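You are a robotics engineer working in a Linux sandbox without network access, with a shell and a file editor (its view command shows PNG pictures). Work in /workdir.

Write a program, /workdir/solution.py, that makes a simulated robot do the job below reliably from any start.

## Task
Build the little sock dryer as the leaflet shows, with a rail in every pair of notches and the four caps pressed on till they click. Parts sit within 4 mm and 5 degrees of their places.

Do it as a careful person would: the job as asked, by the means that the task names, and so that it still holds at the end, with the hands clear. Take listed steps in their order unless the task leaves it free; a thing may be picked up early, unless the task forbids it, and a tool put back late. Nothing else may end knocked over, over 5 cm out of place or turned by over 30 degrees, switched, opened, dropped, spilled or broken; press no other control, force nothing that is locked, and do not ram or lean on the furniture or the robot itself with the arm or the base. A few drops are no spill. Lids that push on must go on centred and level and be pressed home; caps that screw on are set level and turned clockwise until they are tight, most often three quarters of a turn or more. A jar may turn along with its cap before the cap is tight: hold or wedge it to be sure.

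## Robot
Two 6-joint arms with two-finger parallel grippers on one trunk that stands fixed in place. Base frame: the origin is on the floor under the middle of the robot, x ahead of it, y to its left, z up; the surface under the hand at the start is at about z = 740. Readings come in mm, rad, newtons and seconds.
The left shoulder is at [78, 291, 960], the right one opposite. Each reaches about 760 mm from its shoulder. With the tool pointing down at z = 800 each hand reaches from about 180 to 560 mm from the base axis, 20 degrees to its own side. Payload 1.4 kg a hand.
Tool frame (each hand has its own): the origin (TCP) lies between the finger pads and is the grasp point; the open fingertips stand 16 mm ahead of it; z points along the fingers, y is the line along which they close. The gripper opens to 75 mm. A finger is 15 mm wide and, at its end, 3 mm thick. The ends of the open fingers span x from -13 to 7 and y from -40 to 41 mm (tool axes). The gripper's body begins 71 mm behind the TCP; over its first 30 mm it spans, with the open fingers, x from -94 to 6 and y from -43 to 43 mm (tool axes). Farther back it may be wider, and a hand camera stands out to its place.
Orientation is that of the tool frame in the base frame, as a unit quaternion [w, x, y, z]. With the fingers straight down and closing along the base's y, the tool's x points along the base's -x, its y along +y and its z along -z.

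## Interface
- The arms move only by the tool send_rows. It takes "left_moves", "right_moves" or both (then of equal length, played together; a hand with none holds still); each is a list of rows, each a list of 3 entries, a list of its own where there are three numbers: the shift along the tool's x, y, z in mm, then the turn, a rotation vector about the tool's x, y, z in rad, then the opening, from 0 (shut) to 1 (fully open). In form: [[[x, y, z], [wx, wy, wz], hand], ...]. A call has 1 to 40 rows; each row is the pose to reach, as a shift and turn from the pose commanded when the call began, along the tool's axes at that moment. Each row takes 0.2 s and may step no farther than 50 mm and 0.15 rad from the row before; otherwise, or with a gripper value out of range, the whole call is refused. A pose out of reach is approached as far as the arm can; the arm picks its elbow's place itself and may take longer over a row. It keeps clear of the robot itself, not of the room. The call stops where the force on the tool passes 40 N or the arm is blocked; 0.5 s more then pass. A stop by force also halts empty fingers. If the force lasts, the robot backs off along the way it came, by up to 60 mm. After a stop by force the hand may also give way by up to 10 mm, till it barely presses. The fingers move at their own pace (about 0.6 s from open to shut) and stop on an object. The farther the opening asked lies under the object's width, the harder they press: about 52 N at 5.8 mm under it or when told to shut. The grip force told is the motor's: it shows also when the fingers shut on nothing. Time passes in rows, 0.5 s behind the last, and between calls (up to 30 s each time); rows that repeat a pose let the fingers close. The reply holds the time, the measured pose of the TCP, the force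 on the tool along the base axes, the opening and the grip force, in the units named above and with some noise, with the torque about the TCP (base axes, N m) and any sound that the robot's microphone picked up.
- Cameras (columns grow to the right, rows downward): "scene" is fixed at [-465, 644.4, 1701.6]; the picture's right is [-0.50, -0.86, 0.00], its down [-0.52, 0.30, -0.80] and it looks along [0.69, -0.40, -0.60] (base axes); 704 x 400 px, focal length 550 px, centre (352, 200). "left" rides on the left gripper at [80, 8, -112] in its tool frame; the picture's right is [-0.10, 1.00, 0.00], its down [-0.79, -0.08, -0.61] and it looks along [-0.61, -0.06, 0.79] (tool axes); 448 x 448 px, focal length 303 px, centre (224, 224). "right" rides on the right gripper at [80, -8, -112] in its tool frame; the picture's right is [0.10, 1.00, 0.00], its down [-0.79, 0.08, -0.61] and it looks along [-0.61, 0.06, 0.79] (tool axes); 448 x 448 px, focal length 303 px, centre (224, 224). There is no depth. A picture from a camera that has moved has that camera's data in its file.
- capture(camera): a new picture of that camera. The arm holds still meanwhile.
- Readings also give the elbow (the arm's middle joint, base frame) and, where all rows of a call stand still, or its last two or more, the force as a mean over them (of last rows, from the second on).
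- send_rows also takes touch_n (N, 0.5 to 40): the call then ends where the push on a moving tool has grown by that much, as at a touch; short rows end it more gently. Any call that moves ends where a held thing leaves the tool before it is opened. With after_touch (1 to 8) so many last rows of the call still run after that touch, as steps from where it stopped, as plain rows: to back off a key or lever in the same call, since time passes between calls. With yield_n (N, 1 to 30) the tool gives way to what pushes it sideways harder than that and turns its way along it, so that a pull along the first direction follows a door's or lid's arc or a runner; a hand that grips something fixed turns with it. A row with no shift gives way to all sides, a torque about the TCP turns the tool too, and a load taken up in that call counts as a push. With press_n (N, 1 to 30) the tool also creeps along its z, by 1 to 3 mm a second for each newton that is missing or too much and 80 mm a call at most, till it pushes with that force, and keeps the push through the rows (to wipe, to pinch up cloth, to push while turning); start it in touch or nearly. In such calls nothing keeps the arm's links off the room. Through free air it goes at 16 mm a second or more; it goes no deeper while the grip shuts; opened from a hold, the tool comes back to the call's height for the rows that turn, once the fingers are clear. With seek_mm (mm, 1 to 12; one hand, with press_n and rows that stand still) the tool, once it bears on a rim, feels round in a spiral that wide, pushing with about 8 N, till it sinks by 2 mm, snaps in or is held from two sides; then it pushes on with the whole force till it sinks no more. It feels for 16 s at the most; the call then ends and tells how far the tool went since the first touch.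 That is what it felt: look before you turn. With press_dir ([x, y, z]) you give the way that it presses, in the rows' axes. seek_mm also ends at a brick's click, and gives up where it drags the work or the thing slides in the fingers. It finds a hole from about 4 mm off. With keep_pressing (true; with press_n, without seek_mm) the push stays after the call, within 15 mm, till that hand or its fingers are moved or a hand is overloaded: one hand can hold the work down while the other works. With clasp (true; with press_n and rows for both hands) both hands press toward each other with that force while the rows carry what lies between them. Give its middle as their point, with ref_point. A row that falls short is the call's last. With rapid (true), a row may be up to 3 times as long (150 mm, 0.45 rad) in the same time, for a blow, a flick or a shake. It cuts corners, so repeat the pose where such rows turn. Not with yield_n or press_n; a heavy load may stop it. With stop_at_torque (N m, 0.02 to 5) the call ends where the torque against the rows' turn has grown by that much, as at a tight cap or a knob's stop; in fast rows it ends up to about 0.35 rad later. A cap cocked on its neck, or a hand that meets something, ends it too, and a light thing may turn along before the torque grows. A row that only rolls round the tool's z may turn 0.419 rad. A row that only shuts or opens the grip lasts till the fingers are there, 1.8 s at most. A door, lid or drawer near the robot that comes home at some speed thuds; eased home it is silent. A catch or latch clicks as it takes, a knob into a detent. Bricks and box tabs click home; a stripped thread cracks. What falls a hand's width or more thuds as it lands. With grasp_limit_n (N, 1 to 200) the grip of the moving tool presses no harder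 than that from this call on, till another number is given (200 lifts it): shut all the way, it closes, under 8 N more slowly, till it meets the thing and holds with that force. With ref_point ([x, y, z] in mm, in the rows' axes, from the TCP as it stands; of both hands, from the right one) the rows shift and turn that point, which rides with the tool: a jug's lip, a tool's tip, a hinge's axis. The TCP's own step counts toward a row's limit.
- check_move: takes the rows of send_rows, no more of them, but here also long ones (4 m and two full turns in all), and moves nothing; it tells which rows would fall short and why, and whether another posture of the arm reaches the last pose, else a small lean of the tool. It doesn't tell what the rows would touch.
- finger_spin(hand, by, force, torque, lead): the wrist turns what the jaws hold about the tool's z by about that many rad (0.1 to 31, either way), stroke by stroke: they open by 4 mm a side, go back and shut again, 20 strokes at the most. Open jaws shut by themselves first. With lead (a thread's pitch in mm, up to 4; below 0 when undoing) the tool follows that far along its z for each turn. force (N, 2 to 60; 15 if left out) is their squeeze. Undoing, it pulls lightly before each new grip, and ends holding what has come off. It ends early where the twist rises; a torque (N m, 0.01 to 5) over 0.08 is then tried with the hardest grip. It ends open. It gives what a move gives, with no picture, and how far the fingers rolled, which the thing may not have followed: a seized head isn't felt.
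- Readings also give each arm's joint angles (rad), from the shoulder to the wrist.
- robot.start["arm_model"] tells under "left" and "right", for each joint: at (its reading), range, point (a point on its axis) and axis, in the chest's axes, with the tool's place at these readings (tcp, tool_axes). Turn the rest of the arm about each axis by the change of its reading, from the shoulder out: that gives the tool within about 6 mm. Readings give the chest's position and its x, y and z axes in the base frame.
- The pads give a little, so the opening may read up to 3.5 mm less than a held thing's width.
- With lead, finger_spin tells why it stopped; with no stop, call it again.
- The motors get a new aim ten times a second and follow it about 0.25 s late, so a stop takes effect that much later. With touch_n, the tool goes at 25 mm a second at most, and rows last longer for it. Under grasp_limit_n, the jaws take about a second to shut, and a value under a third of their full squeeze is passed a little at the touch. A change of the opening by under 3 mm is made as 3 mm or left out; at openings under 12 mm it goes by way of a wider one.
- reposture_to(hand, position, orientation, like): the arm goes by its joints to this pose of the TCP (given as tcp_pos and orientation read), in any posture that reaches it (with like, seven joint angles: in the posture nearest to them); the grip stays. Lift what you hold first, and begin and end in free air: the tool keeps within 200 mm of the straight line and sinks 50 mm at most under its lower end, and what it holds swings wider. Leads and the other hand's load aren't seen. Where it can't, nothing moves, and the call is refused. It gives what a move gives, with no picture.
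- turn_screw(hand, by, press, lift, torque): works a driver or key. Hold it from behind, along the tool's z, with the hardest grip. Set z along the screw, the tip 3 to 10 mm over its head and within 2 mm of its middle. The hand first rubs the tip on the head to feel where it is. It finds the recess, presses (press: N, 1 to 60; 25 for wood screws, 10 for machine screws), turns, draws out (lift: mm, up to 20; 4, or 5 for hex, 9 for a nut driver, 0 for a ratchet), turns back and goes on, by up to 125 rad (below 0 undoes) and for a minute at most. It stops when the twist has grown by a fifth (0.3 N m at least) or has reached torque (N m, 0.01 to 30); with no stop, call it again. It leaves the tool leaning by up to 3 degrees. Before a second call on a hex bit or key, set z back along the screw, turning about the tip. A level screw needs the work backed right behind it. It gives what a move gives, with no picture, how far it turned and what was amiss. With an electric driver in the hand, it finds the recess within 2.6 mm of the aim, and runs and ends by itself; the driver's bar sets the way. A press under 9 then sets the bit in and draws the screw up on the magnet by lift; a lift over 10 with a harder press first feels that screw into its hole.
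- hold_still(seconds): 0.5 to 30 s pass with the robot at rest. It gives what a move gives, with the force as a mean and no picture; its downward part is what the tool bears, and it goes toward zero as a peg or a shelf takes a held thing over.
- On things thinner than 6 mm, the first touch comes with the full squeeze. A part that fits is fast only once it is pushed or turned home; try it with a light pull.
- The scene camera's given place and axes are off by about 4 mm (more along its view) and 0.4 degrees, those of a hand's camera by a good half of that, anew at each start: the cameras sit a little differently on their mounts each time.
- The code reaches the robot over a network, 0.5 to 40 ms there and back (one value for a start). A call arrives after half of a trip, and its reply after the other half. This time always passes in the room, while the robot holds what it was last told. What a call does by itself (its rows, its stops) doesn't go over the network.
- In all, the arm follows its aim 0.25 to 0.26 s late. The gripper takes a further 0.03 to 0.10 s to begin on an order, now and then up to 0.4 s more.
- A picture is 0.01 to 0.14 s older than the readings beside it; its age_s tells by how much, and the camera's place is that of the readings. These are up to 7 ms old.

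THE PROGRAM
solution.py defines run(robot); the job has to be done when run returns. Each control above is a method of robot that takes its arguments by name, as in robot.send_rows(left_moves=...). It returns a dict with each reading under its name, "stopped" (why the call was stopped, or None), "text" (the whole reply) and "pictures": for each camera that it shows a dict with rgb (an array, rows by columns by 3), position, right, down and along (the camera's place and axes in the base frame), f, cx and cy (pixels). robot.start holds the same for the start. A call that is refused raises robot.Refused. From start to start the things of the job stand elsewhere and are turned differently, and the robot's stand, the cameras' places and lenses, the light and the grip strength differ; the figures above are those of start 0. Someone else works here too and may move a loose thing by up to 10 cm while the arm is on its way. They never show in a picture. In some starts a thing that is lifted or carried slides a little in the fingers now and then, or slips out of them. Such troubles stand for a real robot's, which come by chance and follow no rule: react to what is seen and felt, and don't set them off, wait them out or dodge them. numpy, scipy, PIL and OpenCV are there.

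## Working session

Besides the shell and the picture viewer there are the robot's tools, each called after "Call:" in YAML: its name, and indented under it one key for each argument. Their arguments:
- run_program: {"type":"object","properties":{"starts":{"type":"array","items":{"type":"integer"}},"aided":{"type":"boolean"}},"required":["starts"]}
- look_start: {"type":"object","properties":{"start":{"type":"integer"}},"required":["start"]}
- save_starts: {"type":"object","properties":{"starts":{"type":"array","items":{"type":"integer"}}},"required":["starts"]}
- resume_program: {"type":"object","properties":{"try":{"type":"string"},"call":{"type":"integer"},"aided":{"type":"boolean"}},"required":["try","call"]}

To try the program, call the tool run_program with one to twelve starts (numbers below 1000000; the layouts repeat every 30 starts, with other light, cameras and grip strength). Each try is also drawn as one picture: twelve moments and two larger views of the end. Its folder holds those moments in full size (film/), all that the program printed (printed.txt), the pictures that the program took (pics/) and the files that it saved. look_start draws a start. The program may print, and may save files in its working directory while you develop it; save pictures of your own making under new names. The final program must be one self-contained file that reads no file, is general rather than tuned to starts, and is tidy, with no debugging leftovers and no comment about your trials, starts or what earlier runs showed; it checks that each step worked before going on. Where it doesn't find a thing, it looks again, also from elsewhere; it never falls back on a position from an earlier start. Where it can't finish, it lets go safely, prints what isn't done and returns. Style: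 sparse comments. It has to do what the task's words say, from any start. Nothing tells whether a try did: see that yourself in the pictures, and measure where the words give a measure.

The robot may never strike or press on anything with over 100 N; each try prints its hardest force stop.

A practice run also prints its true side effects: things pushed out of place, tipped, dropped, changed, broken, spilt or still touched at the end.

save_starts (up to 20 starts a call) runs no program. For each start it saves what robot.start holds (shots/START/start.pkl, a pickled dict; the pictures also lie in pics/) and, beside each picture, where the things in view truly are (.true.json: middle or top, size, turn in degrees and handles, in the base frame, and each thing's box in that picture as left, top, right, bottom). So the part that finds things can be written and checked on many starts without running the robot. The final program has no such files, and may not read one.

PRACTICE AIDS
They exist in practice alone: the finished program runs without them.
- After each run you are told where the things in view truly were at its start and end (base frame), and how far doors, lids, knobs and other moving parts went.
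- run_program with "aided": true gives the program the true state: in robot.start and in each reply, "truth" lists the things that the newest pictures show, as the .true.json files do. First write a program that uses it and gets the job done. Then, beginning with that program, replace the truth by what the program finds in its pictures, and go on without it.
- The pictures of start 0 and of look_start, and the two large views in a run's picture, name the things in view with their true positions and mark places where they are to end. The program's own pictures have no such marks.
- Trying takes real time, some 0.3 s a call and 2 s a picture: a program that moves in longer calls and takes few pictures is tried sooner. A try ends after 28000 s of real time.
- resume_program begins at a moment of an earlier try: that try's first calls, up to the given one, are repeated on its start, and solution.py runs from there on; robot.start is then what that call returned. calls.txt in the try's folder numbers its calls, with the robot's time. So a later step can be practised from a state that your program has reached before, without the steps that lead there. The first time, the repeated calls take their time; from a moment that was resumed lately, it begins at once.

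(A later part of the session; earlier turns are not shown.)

```bash
cd /workdir && cat src/j_search.py src/k_build.py && cat dev/harness.py dev/lib.py dev/lg
```

```text
# ---------------------------------------------------------------- looking for things

def overviews(hand):
    """High postures from which a hand's camera sees its side of the table."""
    far, near = (-0.22, -0.02, -0.08), (-0.3, 0.25, -0.08)
    return [np.array([yaw * SIDE[hand], *pitches, 0, 0]) for yaw, pitches in ((0.2, far), (0.1, near), (-0.55, near), (-0.5, far))]


class Finder:
    def __init__(self, hands):
        self.hands, self.world = hands, hands.world

    def clues(self, views):
        scene = self.world.scene(self.world.of_kind("board", "tray"))
        return [Clues(view, scene) for view in views]

    def tour(self, stray):
        views = []
        for arm in self.hands.free_arms():
            for posture in overviews(arm.hand):
                posture = posture + stray * RNG.uniform(-1, 1, 6) * (0.3, 0, 0, 0, 0.1, 0.5)
                if self.hands.space(arm, gap=75.0).clearance(posture)[0] < 20:
                    continue
                self.hands.travel(arm, posture, opening=75.0)
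                views.append(self.world.picture(arm))
            self.hands.park(arm)
        return views

    def survey(self):
        """Learns the arms' faults from the base, then finds the holders, their stock and what lies loose."""
        world = self.world
        for attempt in range(3):
            views = self.tour(attempt > 0)
            if (world.base.known or self.anchor(views)) and all(p.known or self.add_holder(p, views) for p in (world.tray, world.board)):
                break
        else:
            raise Trouble("the base, the board or the tray was not found")
        for view in views:
            world.review(view, [world.base])
        for part in [p for p in world.parts if p.known and p.parent is not None and p.kind != "upright"]:
            _, share, length = fit(part.shape, part.pose, spread_about(part.shape.middle, 1, 0.3), views, world.scene([part]), 100)
            dbg("stock", part.kind, share, length)
            part.known = part.sure = share > 0.4
        around = apply(world.base.pose, np.c_[np.linspace(-80, 80, 20), np.resize([-45, 45], 20), np.zeros(20)])
        world.front_edge = table_edge([Clues(v, world.scene()) for v in views], around, (world.board.middle[1], world.tray.middle[1]))
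        self.recognise(views, ["wide", "narrow", "upright", "rail"], self.allowed())
        self.recognise(views, ["cap"], self.allowed())

    def anchor(self, views):
        world, base = self.world, self.world.base
        found = [(*hunt(PROBES["base"][0], [clues], self.allowed(), 3000), clues.view) for clues in self.clues(views)]
        dbg("anchor", np.array([f[1] for f in found]) * 100)
        found = sorted([f for f in found if f[1] > 0.4], key=lambda f: -f[1])
        if not found:
            return False
        base.put(None, found[0][0], spread_about((0, 0, 0), (30, 30, 0.1), (0.02, 0.02, 5)))
        matches = [world.review(view) and (base.match or 0) for _, _, view in found]
        dbg("anchor matches", np.array(matches) * 100)
        base.known = max(matches) > world.GOOD_MATCH
        return base.known

    def add_holder(self, holder, views):
        world = self.world
        for view in views:
            with view.arm.as_at(view):
                world.aim(view)
        pose, score = hunt(PROBES[holder.kind][0], self.clues(views), self.allowed(), 8000)
        flat = spread_about(holder.shape.middle, (4, 4, 0.1), (0.02, 0.02, 1))
        dbg("holder", holder.kind, score, pose[:3, 3], heading(pose) / DEG)
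        if score < 0.7:
            return False
        holder.put(None, pose, flat)
        for kind, local in STOCK[holder.kind]:
            play = {"upright": (0.3, 0.4), "rail": ((2, 0.5, 0.5), 0.1)}.get(kind, ((1, 1, 0.3), (0.1, 0.1, 0.5)))
            part = next(p for p in world.of_kind(kind) if not p.known)
            part.put(holder, local, spread_about((0, 0, 15), *play))
            part.sure = True
        return True

    def allowed(self, centre=None, radius=None):
        def test(points):
            local = apply(inv(self.world.board.pose), points)
            inside = np.any([(np.abs(local - pose[:3, 3]) < half)[:, :2].all(1) for pose, half, _, _ in SURROUNDINGS], 0)
            return ~(inside & self.world.board.known) & (points[:, 0] > 165) & (centre is None or norm(points[:, :2] - centre[:2]) < radius)
        return test

    def recognise(self, views, kinds, allowed, hints=(), least=0.3):
        """Explains what is unknown in the views by the parts that are missing; hints are (part, pose, how vague)."""
        world, clues = self.world, self.clues(views)
        while missing := {p.kind: p for p in world.of_kind(*kinds) + [hint[0] for hint in hints] if not p.known}:
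            guesses = [hint for hint in hints if not hint[0].known]
            for kind, part in missing.items():
                hunts = [hunt(probes, clues, allowed) for probes in PROBES[kind]]
                guesses += [(part, pose, 0.4) for pose, score in hunts if score > max(0.3, 0.6 * max(s for _, s in hunts))]
            fits = [(*fit(p.shape, pose, loose_spread(p.shape, scale), views, world.scene()), p) for p, pose, scale in guesses]
            dbg_fits(fits)
            fits = [(pose, share - 0.03 * max(TABLE - 2 - apply(pose, p.shape.corners)[:, 2].min(), 0), length, p)
                    for pose, share, length, p in fits]
            fits = [f for f in fits if f[1] > least and f[2] > 50]
            if not fits:
                break
            pose, _, _, part = max(fits, key=lambda f: f[1] ** 2 * f[2])
            part.put(None, pose, loose_spread(part.shape))
            part.sure = False
            for clue in clues:
                clue.cover([(pose, part.shape)])

    def close_views(self, target, size, count):
        """Pictures of a place from near by and from different sides."""
        hands, views, taken = self.hands, [], [np.array([0, 0, -1.0])]
        scene = self.world.scene(self.world.of_kind("board", "tray"))
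        for arm in sorted(hands.free_arms(), key=lambda arm: norm(ROOT[arm.hand] - target)):
            postures = hands.viewpoints(arm, target, 130 + size, 220 + 1.3 * size, count=12000)[:40]
            cameras = fk(arm.hand, postures) @ arm.mount
            rays = unit(cameras[:, :3, 3] - target)
            merit = -np.abs(rays[:, 2] - 0.75) - [Lens(c, arm.f, arm.centre).hidden(apply(inv(c), target[None]), scene)[0] for c in cameras]
            for _ in range(min(4, len(postures))):
                if len(views) == count:
                    return views
                apart = np.minimum(np.arccos(np.clip(rays @ np.transpose(taken), -1, 1)).min(1), 0.9)
                k = np.argmax(merit + apart - Space.stride(arm.posture, postures) / 5000)
                taken.append(rays[k])
                try:
                    hands.travel(arm, postures[k], opening=75.0)
                    views.append(self.world.observe(arm))
                except Trouble:
                    continue
        return views

    def inspect(self, part, poses=()):
        """Looks closely at how a loose part lies, which may be at other poses too; it is unknown afterwards if it is not there."""
        world, middle = self.world, part.middle
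        hints = [(part, part.pose, 0.5), (part, part.pose, 2)] + [(part, pose, 1.2) for pose in poses]
        part.known, part.blocking = False, True
        views = self.close_views(middle, part.shape.size, 3)
        part.blocking = False
        for radius in (25 + 0.3 * part.shape.size, 150):
            if views and not part.known:
                self.recognise(views, [], self.allowed(middle, radius), hints, 0.5)
        if part.known:
            for view in views:
                world.review(view)
            part.sure = True

    def search(self, kind):
        """Looks over the whole table for the missing parts of a kind."""
        views = [self.world.review(view) for view in self.tour(True)]
        self.recognise(views, [kind], self.allowed())

    def find_base(self):
        """Finds the base again, with what stands on it, after it has been moved."""
        world, base = self.world, self.world.base
        former = base.pose
        for attempt in range(3):
            views = self.tour(True) if attempt else self.close_views(base.middle, 250, 2)
            clues = [Clues(view, world.scene([p for p in world.parts if base in (p, p.parent)] + [world.board, world.tray])) for view in views]
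            pose, score = hunt(PROBES["base"][0], clues, self.allowed(base.middle, 200))
            if score > 0.5:
                base.put(None, pose @ rot(2, PI * (pose[:3, 0] @ former[:3, 0] < 0)), spread_about((0, 0, 0), (4, 4, 0.1), (0.02, 0.02, 1.5)))
                if max(world.review(view) and (base.match or 0) for view in views) > world.GOOD_MATCH:
                    return
        raise Trouble("the base is not to be found")
# ---------------------------------------------------------------- the job

# how far a seated part may lie off its seat: about a point, shifts and turns (degrees)
PLAY = {"upright": ((0, 0, 15), 0.25, (0.35, 0.35, 0.1)), "wide": ((0, 0, 0), (0.8, 0.8, 0.2), (0.6, 0.15, 0.5)),
        "narrow": ((0, 0, 0), (1.3, 1.3, 0.2), (0.6, 0.15, 0.8)), "rail": ((0, 0, 0), (1.8, 0.7, 0.4), (0.1, 0.1, 0.3)),
        "cap": ((0, 0, 0), 1.2, (1, 1, 0.1))}


class Builder:
    def __init__(self, robot):
        self.world = World(robot)
        self.hands, self.planner = Hands(self.world), Planner(self.world)
        self.finder, self.steps = Finder(self.hands), leaflet(self.world.base)
        self.move = None

    def build(self):
        self.wake()
        self.finder.survey()
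        self.set_up_base()
        self.assemble()

    def assemble(self):
        while seat := self.next_seat():
            dbg_check(self, seat.kind)
            self.fill(seat)

    def wake(self):
        for arm in self.world.arms.values():
            self.world.calibrate_mount(arm, View(self.world.robot.start["pictures"][arm.hand]))
            arm.follow(np.linspace(arm.q, arm.q - (0, 0.25, 0, 0, 0, 0), 5)[1:])
            self.hands.park(arm)

    def set_up_base(self):
        for attempt in range(3):
            try:
                move = self.planner.building_site()
                if move is None:
                    return
                self.hands.slide(move)
            except Trouble as trouble:
                dbg("TROUBLE", trouble)
            self.finder.find_base()

    def next_seat(self):
        """The empty seat of the earliest step that lies farthest from the hand that will likely fill it."""
        for step in self.steps:
            if empty := [seat for seat in step if seat.part is None]:
                source = self.world.tray if step[0].kind == "rail" else self.world.board
                root = min(ROOT.values(), key=lambda r: norm(r - source.middle))
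                return max(empty, key=lambda seat: norm(seat.pose()[:3, 3] - root))
        return None

    def supply(self, kind):
        """The parts of a kind that are free and have been seen well."""
        free = [p for p in self.world.of_kind(kind) if p.seat is None]
        for attempt in range(4):
            for part in free:
                if part.known and not part.sure:
                    self.finder.inspect(part)
            known = [p for p in free if p.known]
            if len(known) == len(free) or (known and attempt):
                return known
            self.finder.search(kind)
        raise Trouble(f"no {kind} is to be found")

    def fill(self, seat):
        for attempt in range(12):
            try:
                self.tidy_up()
                parts = self.supply(seat.kind)
                astray = [p for p in parts if norm(p.middle - apply(seat.pose(), p.shape.middle)) < seat.gates[0] + 15]
                self.move = self.planner.plan(astray or parts, seat)
                if self.move is None:
                    raise Trouble(f"no way was found to bring a {seat.kind} to its place")
                dbg_move(self.world, self.move)
                self.carry_out(self.move)
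                if seat.part:
                    return
            except BaseMoved:
                dbg("TROUBLE base moved")
                self.finder.find_base()
            except Trouble as trouble:
                dbg("TROUBLE", trouble)
                if self.move:
                    self.move.shun()
        raise Trouble(f"a {seat.kind} could not be put in its place")

    def carry_out(self, move):
        hands, arm, part, seat = self.hands, self.world.arms[move.hand], move.part, move.seat
        height, entered = lift_of(part), seat.holders and seat.entered(part)
        hands.take(move)
        if not entered:
            hands.lift(arm, height)
            if not seat.holders:
                return hands.put_down(move)
            hands.bring(move)
        try:
            hands.insert(move)
        except BaseMoved:
            self.finder.find_base()
            hands.bring(move)
            hands.insert(move)
        self.check(part, seat, arm)

    def check(self, part, seat, arm):
        """Books a part as seated if it is seen to be; else finds out how it lies."""
        base, left_at = self.world.base, part.pose
        if not self.hands.examine(part, seat, arm):
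            part.put(None, left_at, loose_spread(part.shape))
            self.finder.inspect(part, [seat.pose(height) for height in np.arange(0, seat.gates[0] + 12, 12)])
        if not (part.known and seat.holds(part)):
            raise Trouble(f"the {part.kind} is not home")
        seat.part, part.seat = part, seat
        part.put(base, inv(base.pose) @ seat.pose(), spread_about(*PLAY[part.kind]))

    def tidy_up(self):
        """Frees the hands after a move that failed."""
        for arm in self.world.arms.values():
            part = arm.load
            if part is not None and arm.gap < self.move.width - 5:
                dbg("DROPPED")
                arm.load, part.known = None, False
                part.attach(None)
            elif part is not None:
                move = self.planner.way_out(self.move)
                if move is None:
                    raise Trouble(f"there is no room to put the {part.kind} down")
                self.hands.put_down(move)
"""dev harness: loads src/*.py as module 'core', logs, records replies, checkpoints"""
import os,sys,glob,pickle,time,types,re,traceback
os.environ.setdefault('OMP_NUM_THREADS','1');os.environ.setdefault('OPENBLAS_NUM_THREADS','1')
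core=types.ModuleType('core');sys.modules['core']=core
for _f in sorted(glob.glob(os.environ.get('SRC','/workdir/src')+'/[a-y]_*.py')): exec(compile(open(_f).read(),_f,'exec'),core.__dict__)
from core import *
cv2.setNumThreads(1)
np.set_printoptions(precision=1,suppress=True,linewidth=190)
class Abort(BaseException): pass
class G: limit=1000;troubles=8;n=0;pic=0;out=sys.stdout;t0=time.time();clock=0;save=False
def dbg(*a):
    G.troubles-=a[0]=='TROUBLE'
    print('[%d]'%G.n,*[np.round(x,2) if isinstance(x,float) else x for x in a],file=G.out,flush=True)
def overlay(view,world,sc=2,things=None):
    im=cv2.resize(view.rgb,None,fx=sc,fy=sc,interpolation=cv2.INTER_CUBIC);things=things or world.scene()
    if things:
      for (m,sh),o in zip(things,view.outlines(things,things,500)):
        for p,s in zip((view.pixels(apply(inv(view.pose)@m,o.points))+.5)*sc-.5,o.silhouette): cv2.circle(im,(int(p[0]*4),int(p[1]*4)),3,(255,0,0) if s else (255,255,0),-1,cv2.LINE_AA,2)
    return im
def show(ims,cols=2,f='/workdir/v/m.png'):
    ims=list(ims);ims+=[ims[0]*0]*(-len(ims)%cols);cv2.imwrite(f,np.vstack([np.hstack(ims[i:i+cols]) for i in range(0,len(ims),cols)])[...,::-1])
def name(w,p): return p.kind[:2]+str(w.of_kind(p.kind).index(p))
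def dbg_view(w,arm,view):
    dbg('see',arm.hand[0],' '.join('%s:%.2f/%d'%(name(w,p),p.match,p.seen) for p in w.parts if p.match is not None))
    if G.save: cv2.imwrite('o%04d.jpg'%G.n,overlay(view,w)[...,::-1],[1,88])
def dbg_reply(r):
    if r.get('stopped'): dbg('STOPPED',r['stopped'])
    for k in r:
        if k not in('clock','stopped','text','pictures','stops so far') and not re.match('(left|right)(_| joints allow)|chest',k): dbg('REPLY',k,r[k])
def dbg_fits(fits):
    for pose,share,length,p in fits: core.dbg('guess',p.kind,'%.2f/%d'%(share,length),apply(pose,p.shape.middle),pose[2,:3],'yaw %.0f'%(heading(pose)/DEG))
core.dbg_fits=dbg_fits
def dbg_move(W,m):
    a=m.part.pose@m.from_twin@m.grip;b=m.seat.pose()@m.to_twin@m.grip;ti=lambda x:np.degrees(np.arccos(-x[2,2]))
    dbg('MOVE',m.hand,name(W,m.part),'RELAY' if isinstance(m.seat,Spot) else '','cost %.1f w %.0f tilt %.0f>%.0f'%(m.cost,m.width,ti(a),ti(b)),'at',(m.to_twin@m.grip)[:3,3],'to',m.seat.pose()[:3,3])
core.dbg_move=dbg_move;core.dbg_check=lambda *a:checkpoint(*a)
core.dbg,core.dbg_view,core.dbg_reply=dbg,dbg_view,dbg_reply
class Proxy:
    real=None;rec=None
    def __getstate__(s): return {'x':1}
    def __getattr__(s,k):
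        if k.startswith('__'): raise AttributeError(k)
        if k in('start','Refused'): return getattr(Proxy.real,k)
        def f(**a):
            if G.n>G.limit or G.troubles<0: raise Abort
            r=getattr(Proxy.real,k)(**a);G.n+=1;G.clock=r.get('clock',G.clock)
            if Proxy.rec: pickle.dump((G.n,k,a,r),Proxy.rec);Proxy.rec.flush()
            return r
        return f
class Pk(pickle.Pickler):
    def persistent_id(s,o):
        if isinstance(o,Shape):
            for k,v in SHAPES.items():
                if v is o: return k
class Up(pickle.Unpickler):
    def persistent_load(s,k): return SHAPES[k]
def checkpoint(state,tag=''):
    dbg('CHECKPOINT',tag,'clock %.0f real %.0f cpu %.0f'%(G.clock,time.time()-G.t0,time.process_time()))
    if G.save: Pk(open('ck%04d.pkl'%G.n,'wb')).dump((state,G.n,core.RNG.bit_generator.state))
def restore(f):
    state,G.n,core.RNG.bit_generator.state=Up(open(f,'rb')).load();return state
def begin(robot):
    Proxy.real=robot;Proxy.rec=open('rec.pkl','wb');pickle.dump((0,'start',{},robot.start),Proxy.rec);G.out=open('log.txt','w');G.save=True
    return Proxy(),int(re.search(r'start(\d+)',os.getcwd()).group(1))
_picture=World.picture
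def _snap(self,arm):
    view=_picture(self,arm)
    if G.snap and G.B is not None: Pk(open(G.snap+'/s%04d.pkl'%G.n,'wb')).dump((G.B,arm.hand,view.rgb,view.f,view.centre))
    return view
World.picture=_snap;G.snap=None;G.B=None
def snap(run,start,n):
    '''builder as it was just after picture n was taken, the arm and the view'''
    B,hand,rgb,f,c=Up(open('/workdir/runs/%03d_start%d/s%04d.pkl'%(run,start,n),'rb')).load();arm=B.world.arms[hand];G.n=n
    if not hasattr(B.world,'site'): B.world.site=B.world.board.pose if B.world.board.known else None
    view=View(dict(right=(1,0,0),down=(0,1,0),along=(0,0,1),position=(0,0,0),f=f,cx=c[0]+.5,cy=c[1]+.5,rgb=rgb));view.arm,view.state=arm,(arm.q,arm.slack,arm.gap)
    return B,arm,B.world.aim(view)
def snaps(run,start): return sorted(int(f[-8:-4]) for f in glob.glob('/workdir/runs/%03d_start%d/s[0-9]*.pkl'%(run,start)))
def records(d):
    out=[];f=open(d+'/rec.pkl','rb')
    try:
        while 1: out.append(pickle.load(f))
    except EOFError: return out
exec(open('/workdir/dev/seed.py').read())

def _misfit(self,part):
    h=self.height(part);pose=inv(self.pose(h))@part.pose;o=apply(pose,self.keys.mean(0))-self.keys.mean(0)
    return np.array([o[0],o[1],h,wrap(heading(pose),PI)*(len(self.keys)==2)/DEG,-np.arcsin(pose[2,0])/DEG,np.arcsin(pose[2,1])/DEG*(self.kind!='rail')])
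Seat.misfit=_misfit
import sys;sys.path.insert(0,'/workdir/dev')
from harness import *
#!/bin/sh
# lg RUN START [from to] : overview or detail of a log
f=$(ls -d /workdir/runs/$1_start$2*/ | head -1)log.txt
if [ -z "$3" ]; then grep -E "MOVE|TROUBLE|FORCED|STOPPED|REPLY|STUCK|DROPPED|END|BAD|Error|NOTE" $f | cut -c1-${W:-130}
else awk -v a=$3 -v b=$4 '{n=substr($1,2)+0} n>=a&&n<=b' $f | grep -v -E "${X:-^$}" | sed 's/  */ /g' | cut -c1-${W:-130}; fi
```

```bash
cd /workdir && cat dev/sub.py dev/fake.py dev/replay.py dev/lint.py dev/p2.py dev/seed.py; ls runs | tr '\n' ' '; df -h /workdir | tail -1
```

```text
def sub(f,a,b,n=1):
    f='/workdir/src/'+f if '/' not in f else f
    s=open(f).read();assert a in s,(f,a);open(f,'w').write(s.replace(a,b) if n==0 else s.replace(a,b,n))
def cut(f,a,b,new):
    """replace from a up to (not including) b"""
    f='/workdir/src/'+f if '/' not in f else f
    s=open(f).read();i=s.index(a);j=len(s) if b is None else s.index(b,i+1);open(f,'w').write(s[:i]+new+s[j:])
# ideal stand-in robot with blank pictures, to catch plain errors before a real run
exec(open('/workdir/dev/lib.py').read())
class Fake:
    class Refused(Exception): pass
    def __init__(s,n):
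        s.start=pickle.load(open(f'/workdir/shots/{n}/start.pkl','rb'));W=World(s);s.q={h:a.q for h,a in W.arms.items()};s.c=dict(s.q);s.m={h:a.mount for h,a in W.arms.items()};s.g={h:75 for h in HANDS}
    def reply(s):
        r={'stopped':None,'text':''}
        for h,q in s.q.items():
            T=fk(h,q);k=SIDE[h];r[h+'_tcp_pos']=T[:3,3];r[h+'_orientation']=np.roll(Rotation.from_matrix(T[:3,:3]).as_quat(),1);r[h+'_finger_gap']=s.g[h];r[h+'_contact_force']=[0,0,0]
            r[h+'_joint angles']=[-k*q[0],q[1],0,q[2]+PI/2,q[3]+PI/2,k*q[4]+PI/2,k*q[5]]
        return r
    def reposture_to(s,hand,like=0,**k): s.c[hand]=s.q[hand];return s.reply()
    def send_rows(s,**k):
        for h in HANDS:
            T=fk(h,s.c[h])
            for r in k.get(h+'_moves',[]):
                s.c[h]=ik(h,T@twist(np.r_[r[0],r[1]]));s.q[h]=np.clip(s.q[h],s.c[h]-FRICTION_LAG,s.c[h]+FRICTION_LAG);s.g[h]=max(r[2]*75,11)
        return s.reply()
    def capture(s,camera):
        T=fk(camera,s.q[camera])@s.m[camera];p=dict(s.start['pictures'][camera]);p.update(rgb=p['rgb']*0+100,position=T[:3,3],right=T[:3,0],down=T[:3,1],along=T[:3,2]);return {'pictures':{camera:p}}
n=int(sys.argv[1]);os.makedirs(f'/tmp/start{n}',exist_ok=True);os.chdir(f'/tmp/start{n}');exec(open('/workdir/solution.py').read());run(Fake(n))
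# replays a recorded run's replies (same calls assumed)
exec(open('/workdir/dev/lib.py').read())
class Replay:
    class Refused(Exception): pass
    def __init__(s,d): s.r=records(d);s.start=s.r[0][3];s.k=0
    def __getattr__(s,k):
        if k.startswith('__'): raise AttributeError(k)
        def f(**a):
            s.k+=1;G.n=s.k;assert s.r[s.k][1]==k,(s.k,k,s.r[s.k][1]);return s.r[s.k][3]
        return f
# undefined names / unused imports, crude
exec(open('/workdir/dev/lib.py').read())
import ast,builtins,symtable
src=''.join(open(f).read()+'\n' for f in sorted(glob.glob('/workdir/src/[a-y]_*.py')))
def walk(t):
    for s in t.get_symbols():
        if s.is_global() and s.is_referenced() and not hasattr(core,s.get_name()) and not hasattr(builtins,s.get_name()): print('undefined',s.get_name(),'in',t.get_name())
        if t.get_type()=='function' and s.is_local() and not s.is_referenced() and not s.is_parameter() and not any(s.get_name() in c.get_identifiers() for c in t.get_children()) and s.get_name() not in('_','attempt'): print('unused',s.get_name(),'in',t.get_name())
    for c in t.get_children(): walk(c)
walk(symtable.symtable(src,'s','exec'))
T=ast.parse(src);A=[n for n in ast.walk(T) if isinstance(n,ast.Attribute)]
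defs={n.name for n in ast.walk(T) if isinstance(n,(ast.FunctionDef,ast.ClassDef))}|{n.attr for n in A if isinstance(n.ctx,ast.Store)}|{n.id for n in ast.walk(T) if isinstance(n,ast.Name) and isinstance(n.ctx,ast.Store)}
known=set().union(*[dir(x) for x in(np,np.ndarray,cv2,RNG,np.linalg,np.random,Rotation,list,dict,str,set,copy)])
print('attrs?',{n.attr for n in A}-defs-known)
used={n.attr for n in A if isinstance(n.ctx,ast.Load)}|{n.id for n in ast.walk(T) if isinstance(n,ast.Name) and isinstance(n.ctx,ast.Load)}
print('unused',{d for d in defs-used if not d.startswith('_')})
exec(open('/workdir/dev/lib.py').read());exec(open('/workdir/dev/seed.py').read())
def desc(m,t):
    a=m.part.pose@m.from_twin@m.grip;b=m.seat.pose()@m.to_twin@m.grip;ti=lambda x:np.degrees(np.arccos(-x[2,2]))
    return '%s%s%s%.0f(w%.0f,%.0f>%.0f)'%(m.part.kind[0],m.hand[0].upper(),'~' if isinstance(m.seat,Spot) else '',m.cost,m.width,ti(a),ti(b))
for n in map(int,sys.argv[1:]):
    class Rb: start=pickle.load(open(f'/workdir/shots/{n}/start.pkl','rb'))
    W=World(Rb);seed(W,n);P=Planner(W);t=time.time();out=[]
    for k in range(2):
        m=P.building_site()
        if m: out.append(desc(m,t));W.base.put(None,m.seat.pose(),0)
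    out.append('base %s %.0f |'%(W.base.pose[:2,3].round(),heading(W.base.pose)/DEG))
    for seat in leaflet(W):
        parts=[p for p in W.of_kind(seat.kind) if p.seat is None]
        for k in range(4):
            m=P.plan(parts,seat)
            if m is None: break
            out.append(desc(m,t));m.part.put(None,m.seat.pose(),0)
            if m.seat is seat: break
        if m is None or m.seat is not seat: out.append('FAIL-'+seat.kind);seat.part=parts[0];parts[0].put(None,seat.pose(),0)
        else: seat.part=m.part
        seat.part.seat=seat
    print(n,'%.0fs'%(time.time()-t),' '.join(out),flush=True)
sys.path.insert(0,'/workdir/dev')
from lay import truth
def seed(W,n,caps=True,sd=0):
    T=truth(31 if n%30==1 else n%30);g=lambda k:[t for t in T if k in t['name']];flat=lambda s,t:spread_about([0,0,0],[s,s,.1],[.02,.02,t])
    u=np.array([t['centre'] for t in g('upright')]);u=u[np.argsort(u[:,0])];yaw=np.arctan2(*(u[-1]-u[0])[1::-1]);c=u.mean(0)-[35*(len(u)==3),0,0]
    W.board.put(None,shift(c[0],c[1],TABLE)@rot(2,yaw),flat(4,1));b=g('base')[0];W.base.put(None,shift(*b['centre'][:2],TABLE)@rot(2,b['yaw']*DEG),flat(4,1))
    r=np.array([t['centre'] for t in g('rail')]).mean(0);W.tray.put(None,shift(r[0],r[1],TABLE)@rot(2,g('rail')[0]['yaw']*DEG),flat(4,1))
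    W.front_edge={8:445,15:495,29:445}.get(n%30,c[0])-245
    for p,x in zip(W.of_kind('upright'),BOARD_UPRIGHTS): p.put(W.board,shift(x,0,11),spread_about([0,0,15],.3,.4))
    for p,y in zip(W.of_kind('rail'),TRAY_RAILS): p.put(W.tray,shift(0,y,TRAY_RAIL_Z),spread_about([0,0,0],[2,.5,.5],.1))
    for kind,ys in(('wide',[195,152]),('narrow',[109,66])):
        ts=g(kind);ps=W.of_kind(kind)
        for p,t in zip(ps,ts):
            m=shift(*t['centre'])@rot(2,t['yaw']*DEG)@rot(0,PI/2*(t['tilt']>60))@shift(z=-13);p.put(None,m,spread_about([0,0,13],[4,4,2],[2,2,2]))
            l=(inv(W.board.pose)@m)[:3,3];ys=[y for y in ys if abs(y-l[1])+abs(l[0])>6]
        for p,y in zip(ps[len(ts):],ys): p.put(W.board,shift(0,y,11),spread_about([0,0,0],[1,1,.3],[.1,.1,.5]))
    if caps:
        rg=np.random.default_rng(n)
        for p,y in zip(W.of_kind('cap'),(20,80,140,200)): p.put(None,W.board.pose@shift(rg.uniform(-215,-180),y+rg.uniform(-15,15),0)@rot(2,rg.uniform(-3,3))@RESTS['cap'][rg.integers(3)],flat(2,2))
004_start2 005_start0 006_start0 006_start2 006_start3 007_start0 008_start0 008_start30 008_start60 009_start0 009_start3 010_start0 010_start3 011_start0 011_start2 012_start0 012_start12 012_start15 012_start17 012_start22 012_start25 012_start5 012_start8 013_start0 013_start17 013_start8 014_start0 014_start12 014_start15 015_src 015_start10 015_start12 015_start2 015_start3 015_start4 015_start6 015_start7 015_start9 /dev/vda        252G  6.2G   75G   8% /
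```

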